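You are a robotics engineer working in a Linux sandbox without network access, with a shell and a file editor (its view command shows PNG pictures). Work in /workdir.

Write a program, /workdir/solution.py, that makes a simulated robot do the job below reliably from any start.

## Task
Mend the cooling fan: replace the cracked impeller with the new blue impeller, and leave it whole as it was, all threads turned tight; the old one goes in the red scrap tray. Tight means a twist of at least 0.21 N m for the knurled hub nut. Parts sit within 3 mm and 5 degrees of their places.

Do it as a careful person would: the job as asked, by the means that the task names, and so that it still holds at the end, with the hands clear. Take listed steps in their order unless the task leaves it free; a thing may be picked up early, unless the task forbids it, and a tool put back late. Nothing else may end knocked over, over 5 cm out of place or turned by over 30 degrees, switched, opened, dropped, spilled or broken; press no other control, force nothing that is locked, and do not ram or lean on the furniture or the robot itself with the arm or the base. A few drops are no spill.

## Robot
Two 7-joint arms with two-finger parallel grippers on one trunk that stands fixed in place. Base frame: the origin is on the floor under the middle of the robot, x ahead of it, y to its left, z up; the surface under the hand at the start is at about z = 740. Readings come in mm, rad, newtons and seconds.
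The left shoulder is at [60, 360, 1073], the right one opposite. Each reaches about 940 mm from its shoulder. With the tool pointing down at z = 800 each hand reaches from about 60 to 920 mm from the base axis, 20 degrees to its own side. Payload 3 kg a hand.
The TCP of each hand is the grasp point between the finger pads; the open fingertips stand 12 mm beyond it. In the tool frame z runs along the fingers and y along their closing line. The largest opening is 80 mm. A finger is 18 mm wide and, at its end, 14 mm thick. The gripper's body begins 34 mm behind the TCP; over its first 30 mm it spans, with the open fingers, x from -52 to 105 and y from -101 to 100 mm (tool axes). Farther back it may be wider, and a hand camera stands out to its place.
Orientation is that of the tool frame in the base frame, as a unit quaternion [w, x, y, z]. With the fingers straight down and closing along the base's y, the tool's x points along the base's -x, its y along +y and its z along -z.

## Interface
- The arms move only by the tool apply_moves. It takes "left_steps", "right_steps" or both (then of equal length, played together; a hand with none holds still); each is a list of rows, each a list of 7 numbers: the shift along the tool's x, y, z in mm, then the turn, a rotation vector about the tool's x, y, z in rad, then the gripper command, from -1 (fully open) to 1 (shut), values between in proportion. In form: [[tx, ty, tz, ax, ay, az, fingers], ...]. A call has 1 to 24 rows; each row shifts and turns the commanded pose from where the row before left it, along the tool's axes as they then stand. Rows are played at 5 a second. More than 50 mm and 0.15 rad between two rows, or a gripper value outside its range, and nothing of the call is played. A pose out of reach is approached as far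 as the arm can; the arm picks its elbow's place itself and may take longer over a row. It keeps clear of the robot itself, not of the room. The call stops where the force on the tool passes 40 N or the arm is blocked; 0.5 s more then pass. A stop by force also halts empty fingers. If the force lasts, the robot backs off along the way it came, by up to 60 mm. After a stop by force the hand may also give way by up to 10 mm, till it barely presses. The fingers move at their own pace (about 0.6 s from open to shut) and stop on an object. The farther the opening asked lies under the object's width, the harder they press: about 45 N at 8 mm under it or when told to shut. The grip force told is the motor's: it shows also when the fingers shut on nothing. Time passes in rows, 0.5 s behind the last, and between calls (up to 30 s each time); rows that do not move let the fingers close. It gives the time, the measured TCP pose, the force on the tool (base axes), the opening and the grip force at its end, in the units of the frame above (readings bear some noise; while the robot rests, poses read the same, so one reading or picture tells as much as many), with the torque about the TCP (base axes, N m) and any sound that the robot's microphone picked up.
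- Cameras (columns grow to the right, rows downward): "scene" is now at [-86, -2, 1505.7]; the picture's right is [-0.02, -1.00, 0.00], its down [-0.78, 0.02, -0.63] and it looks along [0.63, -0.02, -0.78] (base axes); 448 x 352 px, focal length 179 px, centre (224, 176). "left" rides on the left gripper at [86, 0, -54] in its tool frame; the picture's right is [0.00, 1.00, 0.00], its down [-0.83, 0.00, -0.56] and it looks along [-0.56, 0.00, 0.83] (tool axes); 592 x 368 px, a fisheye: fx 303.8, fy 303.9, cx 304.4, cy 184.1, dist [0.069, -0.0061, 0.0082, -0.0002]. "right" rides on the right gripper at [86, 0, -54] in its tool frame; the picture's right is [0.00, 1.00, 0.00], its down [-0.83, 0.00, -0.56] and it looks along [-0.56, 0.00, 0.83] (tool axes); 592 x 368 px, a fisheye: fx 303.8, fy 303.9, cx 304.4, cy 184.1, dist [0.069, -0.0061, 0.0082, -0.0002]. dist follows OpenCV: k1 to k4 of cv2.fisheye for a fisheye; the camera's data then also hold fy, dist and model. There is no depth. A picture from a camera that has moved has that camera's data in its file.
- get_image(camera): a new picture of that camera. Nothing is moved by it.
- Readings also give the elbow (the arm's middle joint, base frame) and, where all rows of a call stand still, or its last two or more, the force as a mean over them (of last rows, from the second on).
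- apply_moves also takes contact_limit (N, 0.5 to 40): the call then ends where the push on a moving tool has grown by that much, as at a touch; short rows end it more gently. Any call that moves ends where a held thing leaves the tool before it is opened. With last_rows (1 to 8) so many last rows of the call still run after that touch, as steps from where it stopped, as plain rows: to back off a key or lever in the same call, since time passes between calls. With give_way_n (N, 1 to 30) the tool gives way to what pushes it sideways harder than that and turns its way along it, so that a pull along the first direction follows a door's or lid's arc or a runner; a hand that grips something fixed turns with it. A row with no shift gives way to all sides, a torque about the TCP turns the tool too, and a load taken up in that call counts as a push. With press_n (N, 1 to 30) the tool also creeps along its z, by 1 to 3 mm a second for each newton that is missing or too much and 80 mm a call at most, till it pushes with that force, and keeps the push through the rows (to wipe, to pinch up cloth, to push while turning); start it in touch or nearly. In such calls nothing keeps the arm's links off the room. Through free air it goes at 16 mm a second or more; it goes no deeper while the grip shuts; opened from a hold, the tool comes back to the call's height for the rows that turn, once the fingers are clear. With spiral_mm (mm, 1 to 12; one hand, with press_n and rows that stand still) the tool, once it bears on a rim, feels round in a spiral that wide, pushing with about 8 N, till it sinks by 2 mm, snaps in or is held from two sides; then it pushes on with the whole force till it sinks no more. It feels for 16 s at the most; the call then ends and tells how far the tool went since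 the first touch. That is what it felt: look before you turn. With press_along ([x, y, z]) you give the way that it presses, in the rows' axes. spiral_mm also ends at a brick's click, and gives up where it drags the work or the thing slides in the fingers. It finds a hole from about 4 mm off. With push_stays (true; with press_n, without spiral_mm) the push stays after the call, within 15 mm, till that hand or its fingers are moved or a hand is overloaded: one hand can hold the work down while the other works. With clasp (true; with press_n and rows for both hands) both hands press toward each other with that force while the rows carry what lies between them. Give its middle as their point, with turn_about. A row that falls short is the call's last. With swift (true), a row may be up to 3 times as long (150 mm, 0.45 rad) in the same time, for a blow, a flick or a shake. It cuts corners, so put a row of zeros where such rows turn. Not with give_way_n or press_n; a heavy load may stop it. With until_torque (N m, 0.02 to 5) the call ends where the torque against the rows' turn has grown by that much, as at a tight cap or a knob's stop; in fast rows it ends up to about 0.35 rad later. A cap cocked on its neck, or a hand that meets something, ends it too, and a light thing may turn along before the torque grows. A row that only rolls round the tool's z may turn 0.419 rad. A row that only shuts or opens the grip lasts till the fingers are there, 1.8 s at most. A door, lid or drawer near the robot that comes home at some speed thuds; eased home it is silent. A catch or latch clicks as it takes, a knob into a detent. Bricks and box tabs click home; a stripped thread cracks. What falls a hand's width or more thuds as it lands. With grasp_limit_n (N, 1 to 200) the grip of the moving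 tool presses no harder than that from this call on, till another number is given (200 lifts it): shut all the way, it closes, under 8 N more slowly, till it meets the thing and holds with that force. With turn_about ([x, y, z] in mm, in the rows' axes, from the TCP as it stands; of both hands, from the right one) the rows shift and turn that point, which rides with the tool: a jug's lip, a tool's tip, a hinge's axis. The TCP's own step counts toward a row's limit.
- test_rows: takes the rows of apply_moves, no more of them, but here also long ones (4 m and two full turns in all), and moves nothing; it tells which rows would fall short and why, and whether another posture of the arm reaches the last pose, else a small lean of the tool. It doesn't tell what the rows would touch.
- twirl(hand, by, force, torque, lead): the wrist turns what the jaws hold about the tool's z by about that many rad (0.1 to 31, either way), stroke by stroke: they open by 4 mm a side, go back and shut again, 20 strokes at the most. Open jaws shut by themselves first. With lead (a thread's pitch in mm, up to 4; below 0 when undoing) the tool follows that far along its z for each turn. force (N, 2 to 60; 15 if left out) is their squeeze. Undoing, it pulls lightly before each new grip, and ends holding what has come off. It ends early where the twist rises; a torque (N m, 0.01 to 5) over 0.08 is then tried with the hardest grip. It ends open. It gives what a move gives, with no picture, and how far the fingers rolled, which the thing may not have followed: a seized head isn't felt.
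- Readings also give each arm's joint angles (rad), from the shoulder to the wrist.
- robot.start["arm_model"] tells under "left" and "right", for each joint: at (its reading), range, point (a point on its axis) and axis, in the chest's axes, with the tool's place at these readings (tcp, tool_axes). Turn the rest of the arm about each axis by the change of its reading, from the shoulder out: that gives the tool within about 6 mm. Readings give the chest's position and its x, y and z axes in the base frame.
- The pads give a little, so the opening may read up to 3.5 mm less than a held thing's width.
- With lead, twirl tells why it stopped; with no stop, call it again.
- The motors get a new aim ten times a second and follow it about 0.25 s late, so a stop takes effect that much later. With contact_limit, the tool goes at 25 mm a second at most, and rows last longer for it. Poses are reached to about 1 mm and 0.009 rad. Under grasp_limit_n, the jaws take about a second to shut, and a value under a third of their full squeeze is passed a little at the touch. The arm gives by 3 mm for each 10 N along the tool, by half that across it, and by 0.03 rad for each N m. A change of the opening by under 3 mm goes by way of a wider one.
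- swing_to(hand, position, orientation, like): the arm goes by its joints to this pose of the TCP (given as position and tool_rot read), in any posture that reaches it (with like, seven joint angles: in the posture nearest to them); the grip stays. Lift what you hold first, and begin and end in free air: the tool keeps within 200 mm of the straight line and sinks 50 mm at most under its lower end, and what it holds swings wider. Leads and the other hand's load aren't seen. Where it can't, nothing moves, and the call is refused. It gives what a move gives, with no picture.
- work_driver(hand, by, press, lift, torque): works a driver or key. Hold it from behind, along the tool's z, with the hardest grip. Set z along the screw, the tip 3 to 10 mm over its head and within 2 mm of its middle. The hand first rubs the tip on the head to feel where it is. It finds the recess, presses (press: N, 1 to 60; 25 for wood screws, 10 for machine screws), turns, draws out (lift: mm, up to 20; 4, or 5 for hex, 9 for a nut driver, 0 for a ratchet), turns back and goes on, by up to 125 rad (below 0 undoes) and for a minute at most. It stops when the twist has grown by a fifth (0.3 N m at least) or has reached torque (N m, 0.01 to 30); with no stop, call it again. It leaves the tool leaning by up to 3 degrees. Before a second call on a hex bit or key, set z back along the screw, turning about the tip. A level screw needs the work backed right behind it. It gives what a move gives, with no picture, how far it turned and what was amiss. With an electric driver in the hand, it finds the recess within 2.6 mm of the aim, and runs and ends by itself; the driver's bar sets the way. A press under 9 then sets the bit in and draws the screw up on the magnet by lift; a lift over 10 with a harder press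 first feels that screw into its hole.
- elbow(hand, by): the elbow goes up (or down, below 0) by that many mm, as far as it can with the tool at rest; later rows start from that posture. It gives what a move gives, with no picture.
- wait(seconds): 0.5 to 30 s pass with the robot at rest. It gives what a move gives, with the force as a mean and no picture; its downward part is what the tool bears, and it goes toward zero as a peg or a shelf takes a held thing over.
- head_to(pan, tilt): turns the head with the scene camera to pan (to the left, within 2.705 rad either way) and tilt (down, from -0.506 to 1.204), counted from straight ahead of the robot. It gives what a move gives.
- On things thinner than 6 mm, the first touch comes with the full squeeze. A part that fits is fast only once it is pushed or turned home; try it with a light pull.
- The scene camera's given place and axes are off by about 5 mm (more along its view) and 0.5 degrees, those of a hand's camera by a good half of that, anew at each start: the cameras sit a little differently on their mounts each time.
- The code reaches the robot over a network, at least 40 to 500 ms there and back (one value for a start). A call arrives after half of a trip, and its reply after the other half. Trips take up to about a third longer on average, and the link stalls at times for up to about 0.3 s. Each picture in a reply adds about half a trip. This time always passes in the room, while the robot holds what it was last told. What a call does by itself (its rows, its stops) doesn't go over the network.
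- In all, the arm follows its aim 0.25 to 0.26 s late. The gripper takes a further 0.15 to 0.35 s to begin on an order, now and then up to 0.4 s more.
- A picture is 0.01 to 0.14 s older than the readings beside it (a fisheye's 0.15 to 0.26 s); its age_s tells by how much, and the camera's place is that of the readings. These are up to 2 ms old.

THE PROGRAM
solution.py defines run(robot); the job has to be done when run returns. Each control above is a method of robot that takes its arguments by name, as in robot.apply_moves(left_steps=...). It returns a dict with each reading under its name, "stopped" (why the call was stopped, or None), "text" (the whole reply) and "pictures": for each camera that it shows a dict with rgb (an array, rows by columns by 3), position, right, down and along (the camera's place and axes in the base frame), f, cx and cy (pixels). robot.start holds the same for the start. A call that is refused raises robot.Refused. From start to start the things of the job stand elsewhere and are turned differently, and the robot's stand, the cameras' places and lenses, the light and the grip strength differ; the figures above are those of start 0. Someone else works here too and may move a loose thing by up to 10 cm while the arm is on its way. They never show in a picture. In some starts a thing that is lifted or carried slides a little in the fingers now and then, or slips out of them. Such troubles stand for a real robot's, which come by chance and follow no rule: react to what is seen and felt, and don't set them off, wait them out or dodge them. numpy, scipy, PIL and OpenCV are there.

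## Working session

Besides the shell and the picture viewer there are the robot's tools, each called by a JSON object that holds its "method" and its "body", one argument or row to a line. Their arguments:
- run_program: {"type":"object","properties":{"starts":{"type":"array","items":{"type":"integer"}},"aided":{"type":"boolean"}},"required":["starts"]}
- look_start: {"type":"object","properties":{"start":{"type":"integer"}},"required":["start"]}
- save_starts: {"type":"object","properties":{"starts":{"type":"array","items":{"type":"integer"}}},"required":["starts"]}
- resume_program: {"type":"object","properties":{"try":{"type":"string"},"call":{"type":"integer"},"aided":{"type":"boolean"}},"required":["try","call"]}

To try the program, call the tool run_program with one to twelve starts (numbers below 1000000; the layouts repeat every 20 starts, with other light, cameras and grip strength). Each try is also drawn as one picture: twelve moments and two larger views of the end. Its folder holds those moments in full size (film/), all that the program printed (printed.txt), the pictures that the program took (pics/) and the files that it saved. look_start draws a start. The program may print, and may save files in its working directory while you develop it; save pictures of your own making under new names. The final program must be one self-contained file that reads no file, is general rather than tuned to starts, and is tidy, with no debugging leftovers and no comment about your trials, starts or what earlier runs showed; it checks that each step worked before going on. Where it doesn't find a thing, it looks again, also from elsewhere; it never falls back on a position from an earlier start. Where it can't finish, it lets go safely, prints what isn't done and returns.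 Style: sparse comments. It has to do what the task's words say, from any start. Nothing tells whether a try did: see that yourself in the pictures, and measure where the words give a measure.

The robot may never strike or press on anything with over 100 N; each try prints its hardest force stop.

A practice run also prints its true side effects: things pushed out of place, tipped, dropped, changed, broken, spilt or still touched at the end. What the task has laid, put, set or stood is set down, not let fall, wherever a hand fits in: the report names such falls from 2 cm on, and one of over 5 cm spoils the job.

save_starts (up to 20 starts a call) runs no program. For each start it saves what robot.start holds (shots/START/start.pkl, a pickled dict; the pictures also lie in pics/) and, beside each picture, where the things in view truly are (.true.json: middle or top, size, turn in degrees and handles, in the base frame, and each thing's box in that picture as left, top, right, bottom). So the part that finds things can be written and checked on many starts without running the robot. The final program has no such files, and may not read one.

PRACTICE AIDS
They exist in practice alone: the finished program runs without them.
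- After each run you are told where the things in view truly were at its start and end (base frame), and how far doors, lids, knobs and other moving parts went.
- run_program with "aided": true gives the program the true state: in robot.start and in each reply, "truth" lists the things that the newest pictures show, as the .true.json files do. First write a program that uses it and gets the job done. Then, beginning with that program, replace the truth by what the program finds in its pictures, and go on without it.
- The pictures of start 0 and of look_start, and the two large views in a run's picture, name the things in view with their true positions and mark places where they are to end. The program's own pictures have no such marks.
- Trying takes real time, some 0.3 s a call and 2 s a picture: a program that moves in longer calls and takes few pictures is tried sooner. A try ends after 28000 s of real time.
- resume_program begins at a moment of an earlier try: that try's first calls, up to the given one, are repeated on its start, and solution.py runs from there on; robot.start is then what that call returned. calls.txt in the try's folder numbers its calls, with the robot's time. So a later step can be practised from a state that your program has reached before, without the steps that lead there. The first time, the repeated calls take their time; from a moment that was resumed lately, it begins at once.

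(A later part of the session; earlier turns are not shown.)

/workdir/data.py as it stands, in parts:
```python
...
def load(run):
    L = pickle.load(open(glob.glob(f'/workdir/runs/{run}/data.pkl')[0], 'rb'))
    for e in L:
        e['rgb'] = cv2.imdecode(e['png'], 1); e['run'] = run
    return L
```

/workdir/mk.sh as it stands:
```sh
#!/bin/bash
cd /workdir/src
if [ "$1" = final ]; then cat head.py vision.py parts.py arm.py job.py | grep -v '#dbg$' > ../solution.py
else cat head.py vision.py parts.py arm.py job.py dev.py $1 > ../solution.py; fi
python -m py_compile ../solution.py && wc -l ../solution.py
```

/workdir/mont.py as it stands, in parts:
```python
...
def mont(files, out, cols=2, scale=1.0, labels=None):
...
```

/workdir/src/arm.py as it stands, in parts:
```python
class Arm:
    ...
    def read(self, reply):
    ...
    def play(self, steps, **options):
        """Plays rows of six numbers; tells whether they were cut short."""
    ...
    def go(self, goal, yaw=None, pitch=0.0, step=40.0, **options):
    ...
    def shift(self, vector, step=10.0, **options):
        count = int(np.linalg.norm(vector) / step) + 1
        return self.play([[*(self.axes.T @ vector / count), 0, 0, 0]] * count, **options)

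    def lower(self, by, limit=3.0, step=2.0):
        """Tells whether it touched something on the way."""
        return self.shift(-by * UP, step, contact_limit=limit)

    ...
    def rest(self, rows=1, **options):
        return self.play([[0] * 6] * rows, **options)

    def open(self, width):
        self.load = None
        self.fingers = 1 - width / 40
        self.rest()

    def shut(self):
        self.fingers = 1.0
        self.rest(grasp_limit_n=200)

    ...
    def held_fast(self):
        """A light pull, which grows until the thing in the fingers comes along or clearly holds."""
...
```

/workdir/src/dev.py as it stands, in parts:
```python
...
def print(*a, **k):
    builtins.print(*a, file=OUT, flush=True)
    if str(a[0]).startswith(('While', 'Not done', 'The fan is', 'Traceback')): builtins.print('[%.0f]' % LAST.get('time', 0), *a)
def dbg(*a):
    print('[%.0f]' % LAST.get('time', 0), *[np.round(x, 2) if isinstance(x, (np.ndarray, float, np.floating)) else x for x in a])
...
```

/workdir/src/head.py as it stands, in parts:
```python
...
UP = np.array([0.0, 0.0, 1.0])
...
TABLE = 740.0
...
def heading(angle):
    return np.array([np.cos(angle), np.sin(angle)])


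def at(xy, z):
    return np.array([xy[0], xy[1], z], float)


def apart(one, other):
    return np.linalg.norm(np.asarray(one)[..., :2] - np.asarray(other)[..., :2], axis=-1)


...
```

```bash
cd /workdir && sed -n '/def free_side/,/def regrip/p' src_027/job.py; sed -n '/def retire/,/def look/p' src_027/arm.py; cat v/ik.py; cat v/q3.py; ls runs | tail -50 | tr '\n' ' '
```

```text
    def retire(self):
        if np.linalg.norm(self.place - self.home) > 20:
            self.rise(900)
            self.reach(self.home, 0.0)

    def look(self):
import sys; sys.path.insert(0,'/workdir')
from lib import *
S=pickle.load(open('/workdir/shots/0/start.pkl','rb'))
def model(side): return {k:np.array(v) for k,v in S['arm_model'][side].items()}
CH=np.array([0,0,1072.9])
def fk(m,q):
    R=np.eye(3); t=np.zeros(3); pts=[]
    for a,p,d in zip(m['axis'],m['point'],q-m['at']):
        pts.append(R@p+t+CH); Q=turn(*(a*d)); t=t+R@(p-Q@p); R=R@Q
    return R@m['tcp']+t+CH, R@m['tool_axes'].T, np.array(pts)
def ik(m,pos,A,q0,reg=0.0):
    def res(q):
        p,R,_=fk(m,q); return np.r_[(p-pos)/100,Rotation.from_matrix(R@A.T).as_rotvec(),reg*((q-m['range'].mean(1))/np.ptp(m['range'],axis=1)*2)**3]
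    r=least_squares(res,np.clip(q0,m['range'][:,0]+1e-3,m['range'][:,1]-1e-3),bounds=m['range'].T,max_nfev=60); return r.x,np.linalg.norm(r.fun[:6])
if __name__=='__main__':
    m=model('right'); print(model('left')['range'][6]); rng=np.random.default_rng(0)
    for fan in ((479,3),(540,53),(620,0),(750,-100)):
      for a in (165,185,205,225,245):
        ang=np.radians(a); pos=at(np.array(fan)+94*heading(ang),757); A=pointing_down(ang,np.radians(48)); sols=[]
        for i in range(14):
            q,e=ik(m,pos,A,rng.uniform(*m['range'].T)*0.7,0.02)
            if e<0.01:
                el=fk(m,q)[2][3]
                if abs(q[2])<2.4 and el[2]>950 and not any(np.linalg.norm(el-s[1])<60 and abs(q[4]-s[0][4])<1 for s in sols): sols.append((q,el))
        for q,el in sols[:3]: print(fan,a,q,'elbow',el.round(),'margin %.2f'%np.min([q-m['range'][:,0],m['range'][:,1]-q]))
import json,glob,numpy as np
def H(a): return np.array([np.cos(a),np.sin(a)])
angs=np.arange(125,240,10)
print('          '+' '.join('%4d'%a for a in angs))
for s in range(20):
    T={}
    for f in glob.glob(f'/workdir/shots/{s}/**/*.true.json',recursive=True):
        d=json.load(open(f)); d=d if isinstance(d,list) else d.get('things',d)
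        for t in d:
            if 'centre' in t: T[t['name']]=t
    fan=np.array(T['fan housing']['centre'][:2]); new=np.array(T['blue impeller']['centre'][:2]); tr=T['red scrap tray']; c=np.array(tr['centre'][:2]); y=np.radians(tr['yaw'])
    row=[]
    for a in np.radians(angs):
        body=fan+np.array([o*H(a)+k*H(a+np.pi/2) for k in range(-100,101,10) for o in (120,150,175)])
        g1=np.linalg.norm(body-new,axis=1).min()-69
        q=np.abs((body-c)@np.array([H(y),H(y+np.pi/2)]).T)-92
        g2=(np.linalg.norm(np.maximum(q,0),axis=1)+np.minimum(q.max(1),0)).min()
        row.append(min(g1,g2))
    sl,sr=np.linalg.norm(fan-(60,360)),np.linalg.norm(fan-(60,-360))
    print('%2d %3d %4d'%(s,*fan),' '.join('%4d'%g for g in row),' L %d R %d  nat L %d R %d'%(sl,sr,180+np.degrees(np.arctan2(fan[1]-360,fan[0]-60)),180+np.degrees(np.arctan2(fan[1]+360,fan[0]-60))))
020_start3 021_start3 022_start3 023_start13 023_start14 023_start3 024_start3 025_start1 025_start11 025_start14 025_start19 025_start2 025_start5 025_start7 025_start8 026_start14 026_start19 026_start2 026_start7 027_start0 027_start1 027_start10 027_start13 027_start14 027_start19 027_start2 027_start4 027_start5 027_start6 027_start8 027_start9 028_start20 028_start23 028_start27 028_start31 028_start32 028_start35 028_start36 028_start37 028_start38 029_start20 030_start20 031_start20 032_start0 033_start13 033_start14 033_start19 033_start20 033_start7 033_start8 
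```

```bash
cd /workdir && for d in runs/027_* runs/028_* runs/026_* runs/025_*; do echo "=== $d"; grep -h "holder\|unclip\|other arm\|robot's body" $d/log.txt 2>/dev/null | cut -c1-170 | head -14; done
```

```text
=== runs/027_start0
[75] holder at 175.0 34.97
      seen 16 grasp<unclip guard 24 4 share 0.81 err [0.4 0.1 0.1] lean 0.1
[102]   holder False 104.67 759.6
[104]   holder False 99.7 757.2
[105]   holder True 94.35 756.5
[107]   unclip 826.3 [ 0.5 -0.1 -5.6] 34.9
[108]   unclip 826.5 [-0.4 -0.5 -8.4] 34.9
[109]   unclip 827.7 [-0.2  0.7 -8.8] 34.9
[110]   unclip 829.4 [ 0.8  0.3 -9.1] 34.9
[110]   unclip 830.7 [-0.3 -0.2 -9.8] 34.9
[112]   unclip 831.8 [-0.3 -1.3 -8.9] 34.9
[112]   unclip 833.6 [ 1.   0.  -9.3] 34.9
[113]   unclip 838.4 [ 1.2  0.7 -0.8] 34.9
=== runs/027_start1
[79] holder at 175.0 34.97
      seen 16 grasp<unclip guard 24 4 share 0.79 err [-0.1 -0.5  0. ] lean 0.1
[109]   holder False 104.97 762.0
[110]   holder False 100.52 757.6
[112]   holder True 94.69 756.8
[114]   unclip 824.9 [ 0.9  0.9 -0.8] 35.1
[115]   unclip 825.1 [ 1.5  0.  -6. ] 35.1
[116]   unclip 828.3 [ 0.7  0.  -1.6] 35.1
=== runs/027_start10
[77] holder at 175.0 34.97
      seen 16 grasp<unclip guard 24 4 share 0.82 err [-0.   0.5  0.4] lean 0.1
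[104]   holder False 103.65 761.0
[105]   holder False 101.55 756.3
[107]   holder True 93.32 758.5
[109]   unclip 825.0 [ 0.   1.  -1.3] 35.0
[110]   unclip 825.0 [ 0.2  0.  -8. ] 35.0
[111]   unclip 829.3 [ 0.3 -0.5 -0.7] 35.0
=== runs/027_start13
[74] holder at 205.0 10.94
      seen 16 grasp<unclip guard 24 4 share 0.83 err [-0.  -0.3 -0. ] lean 0.2
   ## left 94.6 [412.3  72.3 908.9] left hand out of reach, approached as far as the arm can: row 19 (row 19: the arm would meet the other arm; short by 22.0 mm and 0.122
   ## left 95.5 [412.3  72.1 908.9] left hand out of reach, approached as far as the arm can: row 1 (row 1: the arm would meet the other arm; short by 17.0 mm and 0.105 r
   ## left 96.3 [412.3  72.1 908.9] left hand out of reach, approached as far as the arm can: row 1 (row 1: the arm would meet the other arm; short by 17.0 mm and 0.105 r
   ## left 97.2 [412.3  72.1 908.9] left hand out of reach, approached as far as the arm can: row 1 (row 1: the arm would meet the other arm; short by 17.0 mm and 0.105 r
   ## left 98.0 [412.3  72.1 908.9] left hand out of reach, approached as far as the arm can: row 1 (row 1: the arm would meet the other arm; short by 17.0 mm and 0.105 r
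[120] holder at 205.0 11.68
      seen 20 grasp<unclip guard 24 4 share 0.84 err [0.1 0.1 0.1] lean 0.2
[147]   holder False 103.96 759.1
[148]   holder False 100.17 756.8
[150]   holder True 93.38 757.2
[152]   unclip 825.0 [-0.1  0.9 -3.5] 35.3
[152]   unclip 825.0 [ 0.   0.7 -7.7] 35.3
=== runs/027_start14
[38] holder at 170.0 32.35
      seen 10 grasp<unclip guard 24 4 share 0.79 err [ 0.6  0.2 -0.1] lean 0.1
[66]   holder False 102.35 760.8
[67]   holder False 100.81 756.5
[68]   holder True 94.24 757.0
[70]   unclip 825.1 [ 1.3 -0.2 -2.1] 35.0
[71]   unclip 825.1 [-0.1  0.1 -7.5] 35.0
[72]   unclip 825.1 [ 0.6  0.9 -8.7] 35.0
[72]   unclip 830.4 [-0.7  0.8 -0.6] 35.0
=== runs/027_start19
[38] holder at 175.0 34.97
      seen 10 grasp<unclip guard 24 4 share 0.81 err [-0.6  0.5  0.3] lean 0.1
[62]   holder False 104.38 760.1
[62]   holder False 100.75 756.7
[64]   holder True 93.85 757.2
[66]   unclip 825.6 [ 1.6  0.3 -2.4] 35.0
[66]   unclip 825.6 [ 1.2  0.2 -7.8] 35.0
[67]   unclip 826.2 [-1.   0.5 -1.4] 35.0
=== runs/027_start2
[70] holder at 175.0 34.97
      seen 16 grasp<unclip guard 24 4 share 0.81 err [ 0.  -0.3  0.1] lean 0.1
[95]   holder False 103.1 760.8
[96]   holder False 100.65 757.2
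[98]   holder True 94.13 757.0
[99]   unclip 824.7 [-0.4  1.5 -2. ] 35.1
[100]   unclip 824.7 [ 0.6 -0.5 -7.5] 35.1
[101]   unclip 829.4 [-0.7  0.2  0.4] 35.1
=== runs/027_start4
[83] holder at 175.0 33.23
      seen 16 grasp<unclip guard 24 4 share 0.79 err [ 0.3 -0.2  0.1] lean 0.1
[112]   holder False 105.35 758.6
[113]   holder False 100.11 758.0
[115]   holder True 94.24 757.3
[117]   unclip 824.8 [ 1.   0.7 -4.2] 35.1
[118]   unclip 824.9 [ 0.2  0.1 -6.3] 34.7
[119]   unclip 829.6 [ 1.1  0.4 -0.7] 34.7
=== runs/027_start5
[76] holder at 175.0 34.97
      seen 16 grasp<unclip guard 24 4 share 0.81 err [ 0.4  0.6 -0.1] lean 0.1
[103]   holder False 103.72 759.6
[104]   holder False 99.99 757.7
[106]   holder True 93.84 758.2
[107]   unclip 824.9 [ 2.9  0.7 -5.4] 35.1
[108]   unclip 824.9 [ 1.5 -1.3 -8.6] 35.1
[109]   unclip 829.0 [ 0.2  0.  -1.5] 35.1
=== runs/027_start6
[69] holder at 175.0 34.97
      seen 16 grasp<unclip guard 24 4 share 0.81 err [-0.5  0.5  0.2] lean 0.1
[94]   holder False 103.4 759.2
[95]   holder False 101.14 756.6
[97]   holder True 94.39 756.6
[98]   unclip 825.2 [ 1.2 -1.9 -3.6] 35.1
[99]   unclip 825.3 [ 0.1 -0.1 -5.8] 35.1
[100]   unclip 829.5 [ 0.1  0.1 -1. ] 35.1
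=== runs/027_start8
[72] holder at 175.0 34.97
      seen 16 grasp<unclip guard 24 4 share 0.81 err [-0.3  0.5  0.3] lean 0.1
[99]   holder False 103.08 759.6
[100]   holder False 100.21 757.8
[101]   holder True 94.36 757.3
[102]   unclip 824.6 [ 0.4 -0.5 -1.1] 35.1
[103]   unclip 825.0 [ 1.  -0.1 -8. ] 35.1
[104]   unclip 829.0 [-0.7  0.4 -1.3] 35.1
=== runs/027_start9
[69] holder at 175.0 34.97
      seen 16 grasp<unclip guard 24 4 share 0.79 err [-0.4 -0.1  0.3] lean 0.0
[94]   holder False 104.9 763.1
[95]   holder False 100.55 756.5
[96]   holder True 94.72 757.0
[98]   unclip 825.8 [ 0.1  1.  -3.8] 35.1
[98]   unclip 825.8 [ 1.3  0.1 -8.1] 35.1
[99]   unclip 826.7 [ 0.4  0.4 -8.7] 35.1
[100]   unclip 828.6 [ 0.1 -0.6 -9.5] 35.1
[101]   unclip 833.9 [ 0.   0.5 -0.8] 35.1
=== runs/028_start20
=== runs/028_start23
=== runs/028_start27
=== runs/028_start31
=== runs/028_start32
=== runs/028_start35
=== runs/028_start36
=== runs/028_start37
=== runs/028_start38
=== runs/026_start14
=== runs/026_start19
=== runs/026_start2
=== runs/026_start7
=== runs/025_start1
=== runs/025_start11
=== runs/025_start14
=== runs/025_start19
=== runs/025_start2
=== runs/025_start5
=== runs/025_start7
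=== runs/025_start8
```

```bash
cd /workdir && grep -n "def unclip" -B18 -A50 src_027/job.py | sed -n 1,90p; ls runs/028_start20 runs/032_start0 runs/031_start20; grep -v "  seen" runs/028_start20/printed.txt | cut -c1-200 | head -80
```

```text
212-        if not any(arm.calibrated for arm in self.arms):
213-            raise Trouble("the fan isn't within reach")
214-        self.guard_spin = self.guard.pose[5]
215-        self.housing.pose = level(self.guard.xy, TABLE)
216-        self.old.pose = level(self.guard.xy, IMPELLER_SEAT)
217-        self.nut.pose = level(self.guard.xy, NUT_SEAT)
218-
219-    def remove_guard(self):
220-        arm, guard = self.nearest(self.guard.xy), self.guard
221-        self.find(arm, guard)
222-        if abs(guard.z - GUARD_SEAT) < 2:
223-            self.housing.pose[:2] = guard.xy
224-            self.unclip(arm)
225-        else:
226-            self.grasp(arm, guard, 0.0)
227-        self.lift(arm, guard)
228-        self.park(arm)
229-
230:    def unclip(self, arm):
231-        """One hand pulls the guard while the other holds the housing down by its foot."""
232-        helper, guard = self.arms[self.arms[0] is arm], self.guard
233-
234-        def room(angle):
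235-            outward, across = heading(angle), heading(angle + np.pi / 2)
236-            body = guard.xy + np.array([140 * outward + k * across for k in range(-100, 101, 20)] + [195 * outward])
237-            gaps = [apart(body, part.xy).min() - part.radius for part in (self.new, self.tray)]
238-            return min(*gaps, 35) - 10 * abs(angle - np.pi - 0.09 * helper.side)
239-
240-        angle = max(np.radians(np.arange(155, 206, 5)), key=room)
241-        dbg("holder at", np.degrees(angle), room(angle))  #dbg
242-        self.grasp(arm, guard, angle - np.pi * (1 + arm.side))
243-        self.housing.pose[:2] = guard.xy
244-        yaw, pitch = angle - np.pi * (1 + helper.side), np.radians(48)
245-        way = [(at(guard.xy + out * heading(angle) + (0, aside * helper.side), TABLE + up), yaw, slope)
246-               for out, aside, up, slope in ((230, 120, 160, 0.3), (170, 0, 90, pitch), (130, 0, 55, pitch))]
247-        helper.shut()
248-        for pose in way:
249-            helper.reach(*pose)
250-        try:
251-            for out, up, step in ((104, 20, 40), (100, 17, 40), (84, 16, 2)):
252-                touched = helper.go(at(guard.xy + out * heading(angle), TABLE + up), yaw, pitch, step, contact_limit=4)
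253-                dbg("  holder", touched, apart(helper.place, guard.xy), helper.place[2])  #dbg
254-            arm.rest()
255-            for _ in range(12):
256-                arm.shift(1.5 * UP)
257-                dbg("  unclip", arm.place[2], arm.force, arm.width)  #dbg
258-                if "pop" in arm.heard or arm.place[2] > GUARD_SEAT + guard.grip + 6 and arm.force[2] > -4:
259-                    break
260-            else:
261-                raise Trouble("the guard doesn't come off")
262-        finally:
263-            helper.rest()
264-            for pose in way[::-1]:
265-                helper.reach(*pose)
266-            helper.open(60)
267-            helper.retire()
268-        arm.rest()
269-        guard.pose[2] = arm.place[2] - guard.grip
270-
271-    def regrip(self, arm, impeller, yaw):
272-        """Lets go of the nut on the shaft, rolls to a yaw and stands round it again."""
273-        nut = self.nut
274-        arm.fingers = -0.1
275-        arm.play([[0] * 6, [0, 0, -6, 0, 0, 0]] + arm.rolls(yaw))
276-        view = arm.look()
277-        self.follow(impeller, view)
278-        pose = search(view, nut.shape, level(self.housing.xy, NUT_SEAT + 5), lattice(1, 0, 0, 8), [0], 2)[0]
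279-        nut.pose, share = fit([view], nut.shape, pose, [0.1, 0.1, 5, 0, 0, 0], (6, 3, 3))
280-        seen(nut, view, nut.pose, share, -1, 0)  #dbg
runs/028_start20:
calls.txt
film
film.png
pics
printed.txt
solution.py

runs/031_start20:
calls.txt
film
film.png
log.txt
pics
printed.txt
solution.py

runs/032_start0:
calls.txt
film
film.png
log.txt
pics
printed.txt
solution.py
While trying to take the guard off: the guard doesn't come off
While trying to take the guard off: the right hand can't get to [315.  47. 830.]
While trying to take the guard off: the guard doesn't come off
While trying to take the guard off: the right hand can't get to [326.  74. 830.]
While trying to take the guard off: the right hand can't get to [ 450. -460.  960.]
While trying to take the guard off: the right hand can't get to [ 450. -460.  960.]
Not done: take the guard off, undo the hub nut, put the cracked impeller in the tray, put the blue impeller on the shaft, screw the hub nut tight, clip the guard on
```

```bash
cd /workdir && python v/q3.py; python -c "
import pickle,numpy as np
S=pickle.load(open('shots/0/start.pkl','rb'))
np.set_printoptions(suppress=True,precision=3,linewidth=160)
for s in ('left','right'):
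    m=S['arm_model'][s]
    for k,v in m.items(): print(s,k,np.array(v).tolist())
"
```

```text
           125  135  145  155  165  175  185  195  205  215  225  235
 0 479    3  116  145  168  192  206  183  158  133  106   79   52   27  L 550 R 554  nat L 139 R 220
 1 540   53  114  140  166  194  220  208  182  155  128  102   78   54  L 569 R 633  nat L 147 R 220
 2 640  127  -14  -13   10   38   61   85   77   50   23   -3  -19  -44  L 625 R 757  nat L 158 R 220
 3 615  -60    9   37   60   84  101   74   47   20    2  -15  -33  -44  L 696 R 630  nat L 142 R 208
 4 685  -63   36   24   12   20   43   64   39   12  -10  -29  -41  -42  L 754 R 691  nat L 145 R 205
 5 660   49  -13   13   35   60   86  114   95   73   48   19   16   23  L 675 R 726  nat L 152 R 214
 6 613   59   13   36   60   86  113  140  118   94   69   41   18    0  L 629 R 693  nat L 151 R 217
 7 617  -36   13    7   -5  -11    7   36   20   -2  -21  -33  -39  -28  L 683 R 644  nat L 144 R 210
 8 499   31   16   40   63   89  116  124  101   76   50   24   -3  -18  L 548 R 587  nat L 143 R 221
 9 654   33   -3  -16   -6   21   47   44   20   -6  -15  -19  -16   -7  L 678 R 712  nat L 151 R 213
10 628   72   -4  -13    1   31   55   78   69   42   18   -4  -18   -8  L 636 R 713  nat L 153 R 217
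11 572 -119  -15   13   38   60   86   79   52   27   12  -11  -34  -36  L 701 R 565  nat L 136 R 205
12 653   37  -46  -23    4   26   51   77   66   45   20   -5  -13  -16  L 675 R 713  nat L 151 R 213
13 612  -16  -31  -16   -7   -5  -11  -23  -30   -8   19   18   -6  -27  L 667 R 650  nat L 145 R 211
14 747 -117  -23    4   28   52   73   48   25   -2  -27  -38  -31  -25  L 836 R 728  nat L 145 R 199
15 560   54   17   39   64   91  118  145  170  143  116   89   65   43  L 586 R 649  nat L 148 R 219
16 599   13    9   33   62   84  109  135  109   82   58   35    6  -17  L 641 R 655  nat L 147 R 214
17 568  -49   39   67   90  114  116   91   67   42   17   -7  -20  -45  L 652 R 595  nat L 141 R 211
18 622  -94  -14  -24   -6   22   46   69   96  102   78   51   25    3  L 722 R 621  nat L 141 R 205
19 758   94  -12  -27  -18   10   35   57   83   76   52   24    0  -19  L 746 R 832  nat L 159 R 213
left at [0.10071, -0.11467, 0.11118, 2.30541, 0.01571, 0.95016, 0.20246]
left range [[-2.86234, 2.86234], [-1.72788, 1.72788], [-2.86234, 2.86234], [0.10472, 3.03687], [-2.86234, 2.86234], [-0.57596, 3.12414], [-3.64774, 2.07694]]
left point [[60.0, 360.0, 0.0], [60.0, 360.0, 0.0], [24.0, 363.6, 313.9], [104.1, 346.3, 323.3], [456.9, 272.8, 167.1], [456.9, 272.8, 167.1], [543.1, 255.1, 60.1]]
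left axis [[0.0, 0.0, -1.0], [0.1005, 0.9949, 0.0], [0.1139, -0.0115, -0.9934], [0.2095, 0.9777, 0.0127], [-0.797, 0.1633, 0.5815], [0.2007, 0.9797, 0.0], [0.0, 0.0, 1.0]]
left slides [False, False, False, False, False, False, False]
left tcp [543.1, 255.1, -39.9]
left tool_axes [[-1.0, -0.0004, 0.0], [-0.0004, 1.0, 0.0], [0.0, 0.0, -1.0]]
right at [0.13142, 0.09146, 0.08325, 1.9621, -0.00855, 1.08839, 0.21782]
right range [[-2.86234, 2.86234], [-1.72788, 1.72788], [-2.86234, 2.86234], [0.10472, 3.03687], [-2.86234, 2.86234], [-0.57596, 3.12414], [-3.64774, 2.07694]]
right point [[60.0, -360.0, 0.0], [60.0, -360.0, 0.0], [88.6, -356.2, 314.7], [168.9, -338.7, 307.2], [538.5, -257.4, 202.1], [538.5, -257.4, 202.1], [624.4, -238.3, 95.1]]
right axis [[0.0, 0.0, 1.0], [-0.131, 0.9914, 0.0], [0.0906, 0.012, 0.9958], [-0.2127, 0.9771, 0.0076], [0.8648, 0.1919, -0.4639], [-0.2166, 0.9763, 0.0], [-0.0001, 0.0, -1.0]]
right slides [False, False, False, False, False, False, False]
right tcp [624.4, -238.3, -4.9]
right tool_axes [[-1.0, -0.0005, 0.0001], [-0.0005, 1.0, 0.0], [-0.0001, 0.0, -1.0]]
```

```bash
cd /workdir && ls runs/033_start20/film runs/033_start20/pics | head -40; python -c "
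from PIL import Image
im=Image.open('runs/033_start20/film.png'); print(im.size)"
```

```text
runs/033_start20/film:
00_0s.png
01_9s.png
02_26s.png
03_40s.png
04_56s.png
05_76s.png
06_93s.png
07_106s.png
08_123s.png
09_137s.png
10_160s.png
11_171s.png

runs/033_start20/pics:
000_left.json
000_left.png
000_right.json
000_right.png
000_scene.json
000_scene.png
003_scene.json
003_scene.png
007_right.json
007_right.png
010_right.json
010_right.png
014_right.json
014_right.png
018_right.json
018_right.png
021_right.json
021_right.png
025_right.json
025_right.png
028_right.json
028_right.png
035_left.json
035_left.png
038_left.json
(1280, 1000)
```

View /workdir/runs/033_start20/film.png

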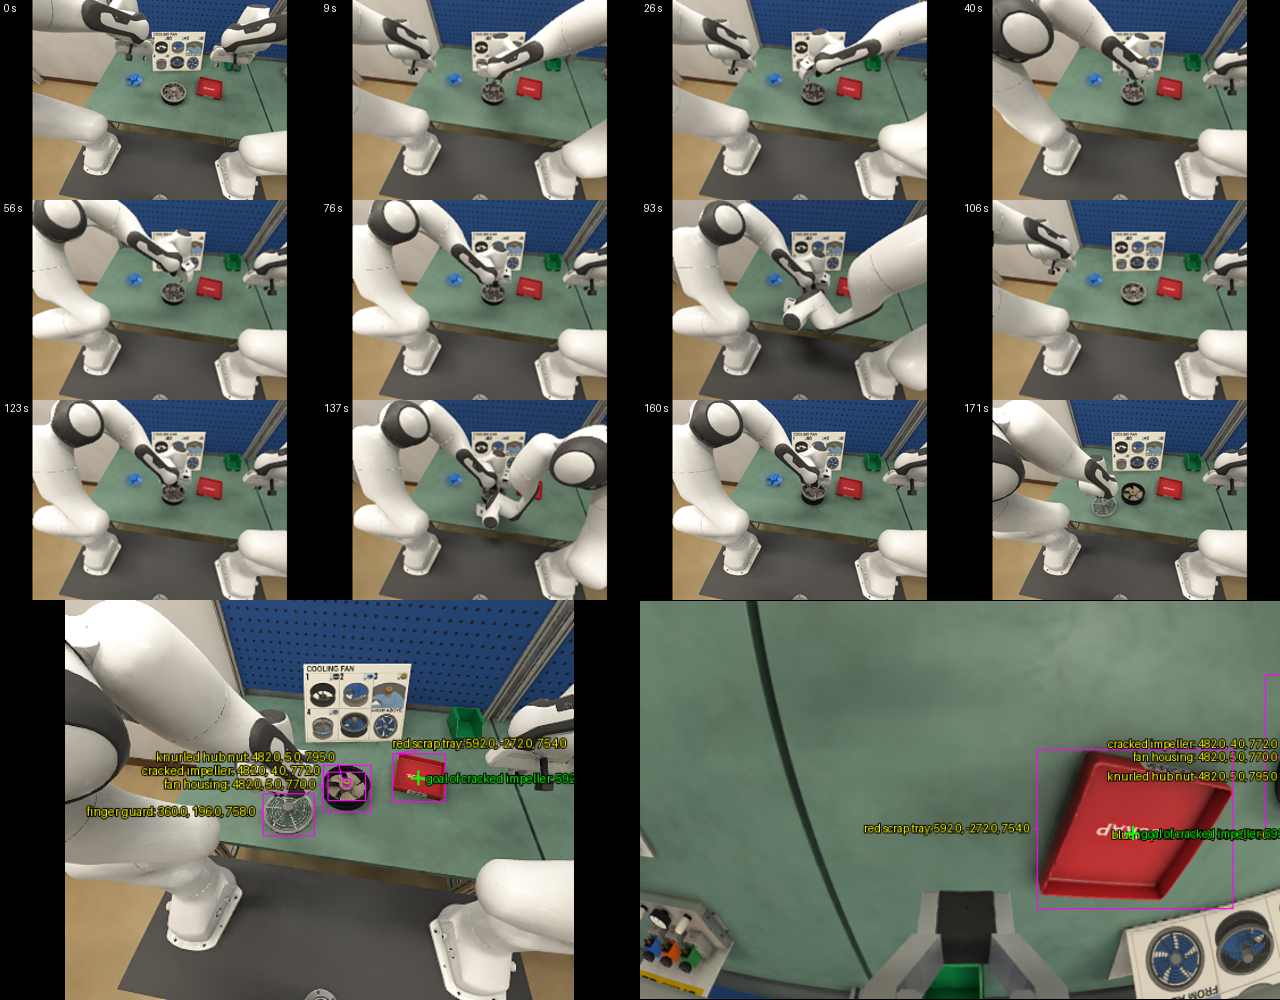

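```bash
cd /workdir && python - <<'E'
from data import *
import cv2
L=load('033_start20')
print([(i,e['label'],e['camera']) for i,e in enumerate(L)])
E
cat data.py mont.py | head -60
```

```text
[(0, 'survey<run', 'scene'), (1, 'find<calibrate', 'right'), (2, 'calibrate<survey', 'right'), (3, 'calibrate<survey', 'right'), (4, 'calibrate<survey', 'right'), (5, 'calibrate<survey', 'right'), (6, 'calibrate<survey', 'right'), (7, 'calibrate<survey', 'right'), (8, 'find<calibrate', 'left'), (9, 'calibrate<survey', 'left'), (10, 'calibrate<survey', 'left'), (11, 'calibrate<survey', 'left'), (12, 'calibrate<survey', 'left'), (13, 'calibrate<survey', 'left'), (14, 'calibrate<survey', 'left'), (15, 'find<remove_guard', 'left'), (16, 'grasp<unclip', 'left'), (17, 'run<run', 'left'), (18, 'find<remove_guard', 'left'), (19, 'grasp<unclip', 'left'), (20, 'check_hold<lift', 'left'), (21, 'free_spot<park', 'scene')]
import pickle, cv2, numpy as np, glob
def load(run):
    L = pickle.load(open(glob.glob(f'/workdir/runs/{run}/data.pkl')[0], 'rb'))
    for e in L:
        e['rgb'] = cv2.imdecode(e['png'], 1); e['run'] = run
    return L
import sys, cv2, numpy as np
def mont(files, out, cols=2, scale=1.0, labels=None):
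    ims=[cv2.imread(f) if isinstance(f,str) else f for f in files]
    ims=[cv2.resize(i,None,fx=scale,fy=scale,interpolation=cv2.INTER_CUBIC if scale>1 else cv2.INTER_AREA) for i in ims]
    h=max(i.shape[0] for i in ims); w=max(i.shape[1] for i in ims)
    rows=(len(ims)+cols-1)//cols
    M=np.zeros((rows*h,cols*w,3),np.uint8)
    for k,i in enumerate(ims):
        r,c=divmod(k,cols); M[r*h:r*h+i.shape[0],c*w:c*w+i.shape[1]]=i
        if labels: cv2.putText(M,str(labels[k]),(c*w+3,r*h+14),0,0.5,(0,255,255),1)
    cv2.imwrite(out,M)
if __name__=='__main__':
    mont(sys.argv[4:],sys.argv[1],int(sys.argv[2]),float(sys.argv[3]),[f.split('/')[-1] for f in sys.argv[4:]])
```

```bash
cd /workdir && python - <<'E'
from data import *
from mont import mont
L=load('033_start20')
mont([L[i]['rgb'][...,::-1].copy() for i in (2,3,20)]+[cv2.resize(cv2.imread('runs/033_start20/film/09_137s.png'),None,fx=1,fy=1)],'v/m.png',2,1.2)
E
```

```text
(no output)
```

View /workdir/v/m.png

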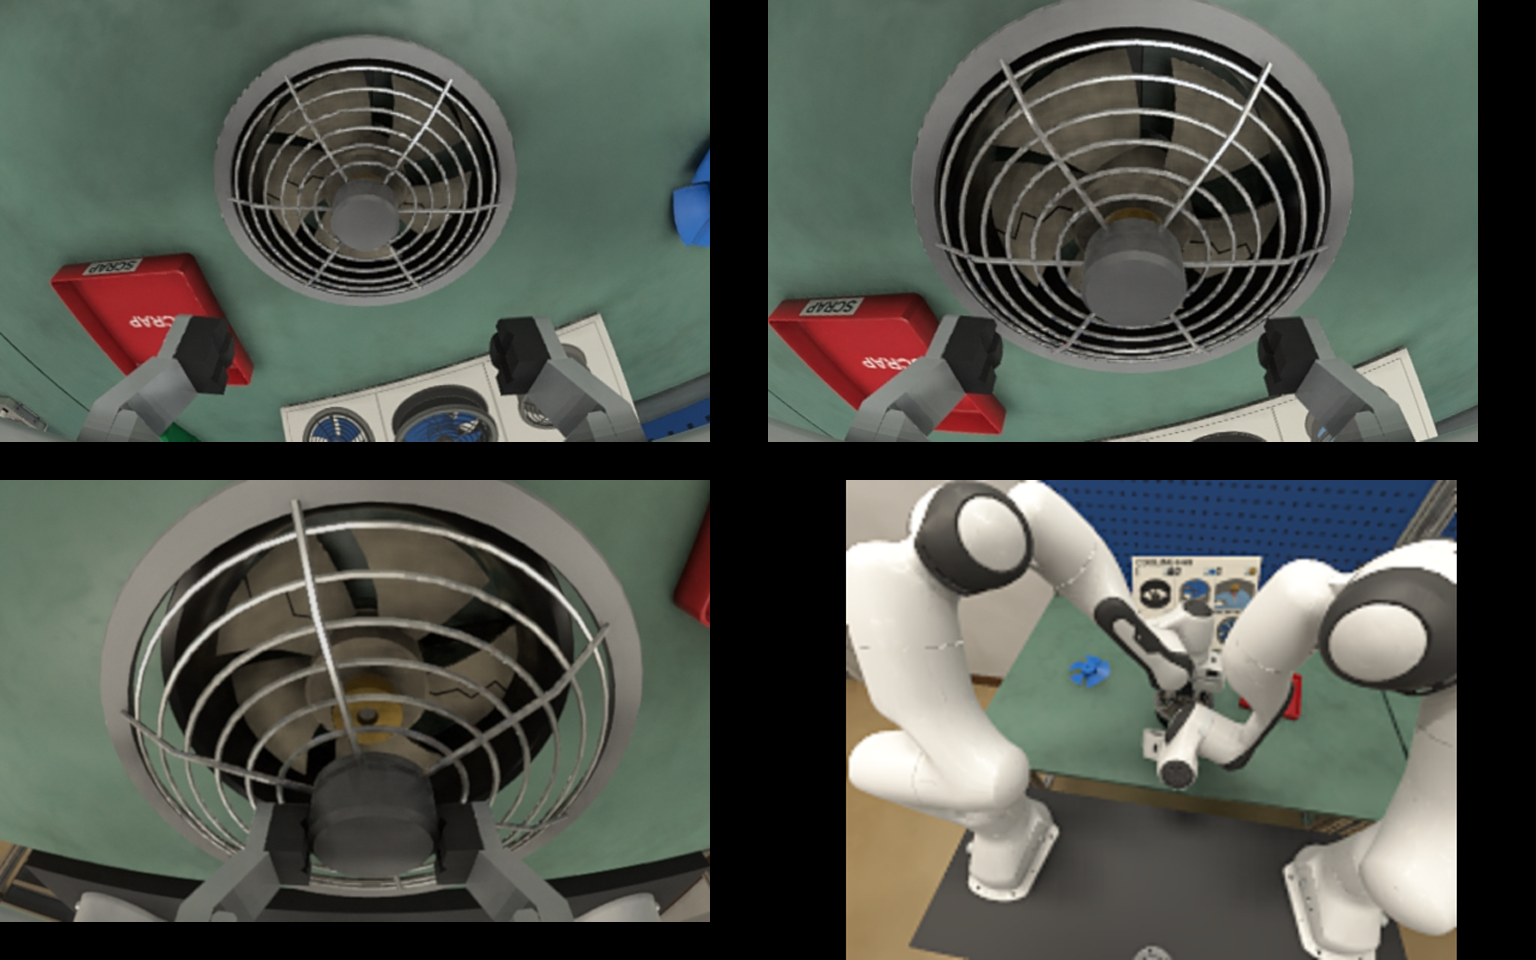

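```bash
cd /workdir && sed -n '75,125p' runs/033_start20/calls.txt | cut -c1-200; cat src/x2.py; cat src/x1.py
```

```text
75 101.6 s apply_moves
76 102.8 s apply_moves
77 106.3 s swing_to
78 107.5 s apply_moves
79 110.6 s apply_moves
80 111.4 s apply_moves
81 111.5 s get_image
82 116.4 s apply_moves
83 121.9 s apply_moves
84 122.7 s apply_moves
85 123.5 s apply_moves
86 124.4 s apply_moves
87 124.5 s get_image
88 126.9 s apply_moves
89 128.6 s apply_moves
90 129.8 s apply_moves
91 132.9 s swing_to
92 134.3 s apply_moves
93 136.8 s apply_moves
94 137.7 s apply_moves
95 139.2 s apply_moves
96 140.1 s apply_moves
97 140.9 s apply_moves
98 141.9 s apply_moves
99 142.8 s apply_moves
100 143.6 s apply_moves
101 144.4 s apply_moves
102 145.2 s apply_moves
103 146.1 s apply_moves
104 146.9 s apply_moves
105 147.7 s apply_moves
106 148.6 s apply_moves
107 149.6 s apply_moves
108 150.4 s apply_moves
109 151.6 s apply_moves
110 153.0 s apply_moves
111 155.7 s swing_to
112 157.1 s apply_moves
113 158.2 s apply_moves
114 159.0 s apply_moves
115 159.1 s get_image
116 160.2 s get_image
117 162.2 s apply_moves
118 165.6 s apply_moves
119 168.3 s apply_moves
120 169.5 s apply_moves
121 171.1 s apply_moves
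def run(robot):
    L, R = Arm(robot, 'left'), Arm(robot, 'right')
    def pic(arm, label): record(label, robot.get_image(camera=arm.name if arm else 'scene'), arm.name if arm else 'scene')
    try:
        pic(None, 'scene0'); L.retire(); R.retire(); pic(None, 'scene1')
        fan = np.array(TRUTH['housing']['centre'][:2])
        A = L if fan[1] > 0 else R
        b = A.bearing(fan)
        for i, (yaw, z, back) in enumerate(((60, 925, 20), (-30, 855, 0), (-30, 925, 20), (-120, 925, 20), (-120, 855, 0), (-190, 855, 0), (-190, 925, 20))):
            yaw = b + A.side * np.radians(yaw)
            A.reach(at(fan - back * heading(yaw), z), yaw); p0 = A.place
            if i in (1, 3): pic(A, 'early')
            A.rest(); p1 = A.place; pic(A, 'calib')
            if i in (1, 3): A.rest(2); pic(A, 'late'); dbg(p1 - p0, A.place - p1)
        A.retire()
        c = np.array(TRUTH['new']['centre'][:2]); b = L.bearing(c)
        for yaw, z, back in ((0, 880, 20), (0, 815, 0), (-90, 815, 0), (-180, 815, 0), (-180, 880, 20)):
            yaw = b + np.radians(yaw); L.reach(at(c - back * heading(yaw), z), yaw); L.rest(); pic(L, 'new')
        L.retire(); c = np.array(TRUTH['tray']['centre'][:2]); yaw = R.bearing(c); R.reach(at(c - 30 * heading(yaw), 930), yaw); R.rest(); pic(R, 'tray')
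    except Trouble as e: print(e)
    finally: dump()
def run(robot):
    R = Arm(robot, 'right')
    def rel(tag):
        record(tag, robot.get_image(camera='right'), 'right')
        dbg(tag, 'rel', wrap(TRUTH['nut']['yaw'] - TRUTH['housing']['yaw'], 360), 'housing', TRUTH['housing']['centre'], TRUTH['housing']['yaw'], 'imp', TRUTH['new']['yaw'])
    rel('start'); y = R.yaw - 1.0
    for tq in (0.12, 0.2, 0.25, 0.3, 0.35, 0.4, 0.5, 0.7):
        R.open(44); R.reach(at(TRUTH['housing']['centre'], 805.5), y, within=0.6); R.shut(); y0 = R.yaw
        R.rest(2, press_n=8)
        stop = R.play([[0, 0, 0, 0, 0, 0.02]] * 24, press_n=8, until_torque=tq); tw = [R.twist]
        dbg(tq, stop, 'turned', np.degrees(y0 - R.yaw), R.place, R.force, R.width)
        for i in range(3): R.rest(); tw.append(R.twist)
        print(tw); rel('after'); y -= 0.2
    R.open(44); R.reach(at(TRUTH['housing']['centre'], 805.5), y, within=0.6); R.shut(); y0 = R.yaw; R.rest(2, press_n=8)
    for tq in (0.3, 0.3):
        stop = R.play([[0, 0, 0, 0, 0, -0.02]] * 24, press_n=8, until_torque=tq); dbg('undo', stop, np.degrees(y0 - R.yaw), R.twist); rel('undo')
```

```bash
cd /workdir && cat > src/x4.py <<'E'
def run(robot):
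    arm, helper = Arm(robot, 'left'), Arm(robot, 'right')
    arm.fingers = helper.fingers = 1.0
    z0, fan, angle, pitch = arm.place[2], arm.place[:2].copy(), np.pi, np.radians(48)
    out = at(heading(angle), 0)
    def show(tag): dbg(tag, arm.place - at(fan, z0), 'F', arm.force, 'T', np.array(arm.reply['left_ft_torque']), 'grip', arm.reply['left_grip_force'], 'H', np.array(arm.reply['right_wrist_force']), apart(arm.reply['right_position'], fan), arm.reply['right_position'][2], arm.heard)
    def preload(n):
        for _ in range(14):
            helper.shift(-1.2 * UP)
            if helper.force[2] > n: break
        arm.rest(); show('preloaded')
    def pull(steps):
        for v in steps:
            arm.play([[*(arm.axes.T @ v), 0, 0, 0]]); show(' pull')
            if 'pop' in arm.heard: return True
    def reset():
        nonlocal fan, z0
        arm.go(at(fan, arm.place[2])); arm.lower(20, 12); show('down')
        helper.rest(); helper.go(at(fan + 100 * heading(angle), TABLE + 18), None, pitch)
        print('fast', arm.held_fast()); arm.open(50); arm.go(at(fan, 825)); arm.shut(); arm.rest(); z0 = arm.place[2]; fan = arm.place[:2].copy()
        dbg('touch', helper.go(at(fan + 84 * heading(angle), TABLE + 18), None, pitch, 2, contact_limit=3), apart(helper.place, fan))
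    try:
        for name, n, steps in (('6 at once', 8, [6 * UP] * 2), ('away', 8, [1.5 * UP - 0.8 * out] * 8), ('heavy', 22, [1.5 * UP] * 8), ('plain', 8, [1.5 * UP] * 8), ('toward', 8, [1.5 * UP + 0.8 * out] * 8), ('10 at once', 4, [10 * UP])):
            print('=====', name); preload(n); pull(steps); reset()
    except Exception: print(traceback.format_exc())
E
./mk.sh x4.py
```

```text
1066 ../solution.py
```

{"method": "resume_program", "body": {
  "try": "033_start20",
  "call": 95,
  "aided": true
}}

```text
start 20: the program crashed; ended at 139 s after 0 calls; force stops 0; side effects: fr guard is still touched; picture: runs/034_start20/film.png
truly, at the start (base frame, mm): fan housing middle [479.0, 3.0, 770.0], turned -108.0 degrees; blue impeller middle [591.0, 336.0, 756.0], turned -85.0 degrees; knurled hub nut middle [479.0, 3.0, 795.0], turned -108.0 degrees; finger guard middle [479.0, 3.0, 808.0], turned -108.0 degrees; cracked impeller middle [479.0, 3.0, 772.0], turned -108.0 degrees; red scrap tray top [592.0, -272.0, 744.0], turned -99.0 degrees; red scrap tray middle [592.0, -272.0, 754.0], turned -99.0 degrees
truly, at the end (base frame, mm): fan housing middle [480.0, 4.0, 770.0], turned -108.0 degrees; blue impeller middle [591.0, 336.0, 756.0], turned -85.0 degrees; knurled hub nut middle [480.0, 4.0, 795.0], turned -108.0 degrees; finger guard middle [480.0, 4.0, 808.0], turned -108.0 degrees; cracked impeller middle [480.0, 4.0, 772.0], turned -108.0 degrees; red scrap tray top [592.0, -272.0, 744.0], turned -99.0 degrees; red scrap tray middle [592.0, -272.0, 754.0], turned -99.0 degrees; leaflet middle [851.0, 11.0, 873.0], turned -80.0 degrees
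Traceback (most recent call last):
  File "solution.py", line 1043, in run
    arm, helper = Arm(robot, 'left'), Arm(robot, 'right')
                  ~~~^^^^^^^^^^^^^^^
  File "solution.py", line 329, in __init__
    picture = robot.start["pictures"][name]
              ~~~~~~~~~~~~~~~~~~~~~~~^^^^^^
KeyError: 'left'
```

```bash
cd /workdir && python - <<'E'
s=open('src/x4.py').read()
s=s.replace("def run(robot):\n","def run(robot):\n    robot.start['pictures'] = {n: {k: np.ones(3) for k in ('right', 'down', 'along', 'position')} for n in ('left', 'right')}\n",1)
open('src/x4.py','w').write(s)
E
./mk.sh x4.py
```

```text
1067 ../solution.py
```

{"method": "resume_program", "body": {
  "try": "033_start20",
  "call": 95,
  "aided": true
}}

```text
start 20: the program ran to its end; ended at 289 s after 139 calls; force stops 1, the hardest at 40 N; side effects: fr housing is still touched; fr guard is still touched; picture: runs/035_start20/film.png
truly, at the start (base frame, mm): fan housing middle [479.0, 3.0, 770.0], turned -108.0 degrees; blue impeller middle [591.0, 336.0, 756.0], turned -85.0 degrees; knurled hub nut middle [479.0, 3.0, 795.0], turned -108.0 degrees; finger guard middle [479.0, 3.0, 808.0], turned -108.0 degrees; cracked impeller middle [479.0, 3.0, 772.0], turned -108.0 degrees; red scrap tray top [592.0, -272.0, 744.0], turned -99.0 degrees; red scrap tray middle [592.0, -272.0, 754.0], turned -99.0 degrees
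truly, at the end (base frame, mm): fan housing middle [485.0, 5.0, 770.0], turned -109.0 degrees; blue impeller middle [591.0, 336.0, 756.0], turned -85.0 degrees; knurled hub nut middle [485.0, 5.0, 795.0], turned -109.0 degrees; finger guard middle [485.0, 5.0, 808.0], turned -110.0 degrees; cracked impeller middle [485.0, 5.0, 772.0], turned -109.0 degrees; red scrap tray top [592.0, -272.0, 744.0], turned -99.0 degrees; red scrap tray middle [592.0, -272.0, 754.0], turned -99.0 degrees; leaflet middle [851.0, 11.0, 873.0], turned -80.0 degrees
```

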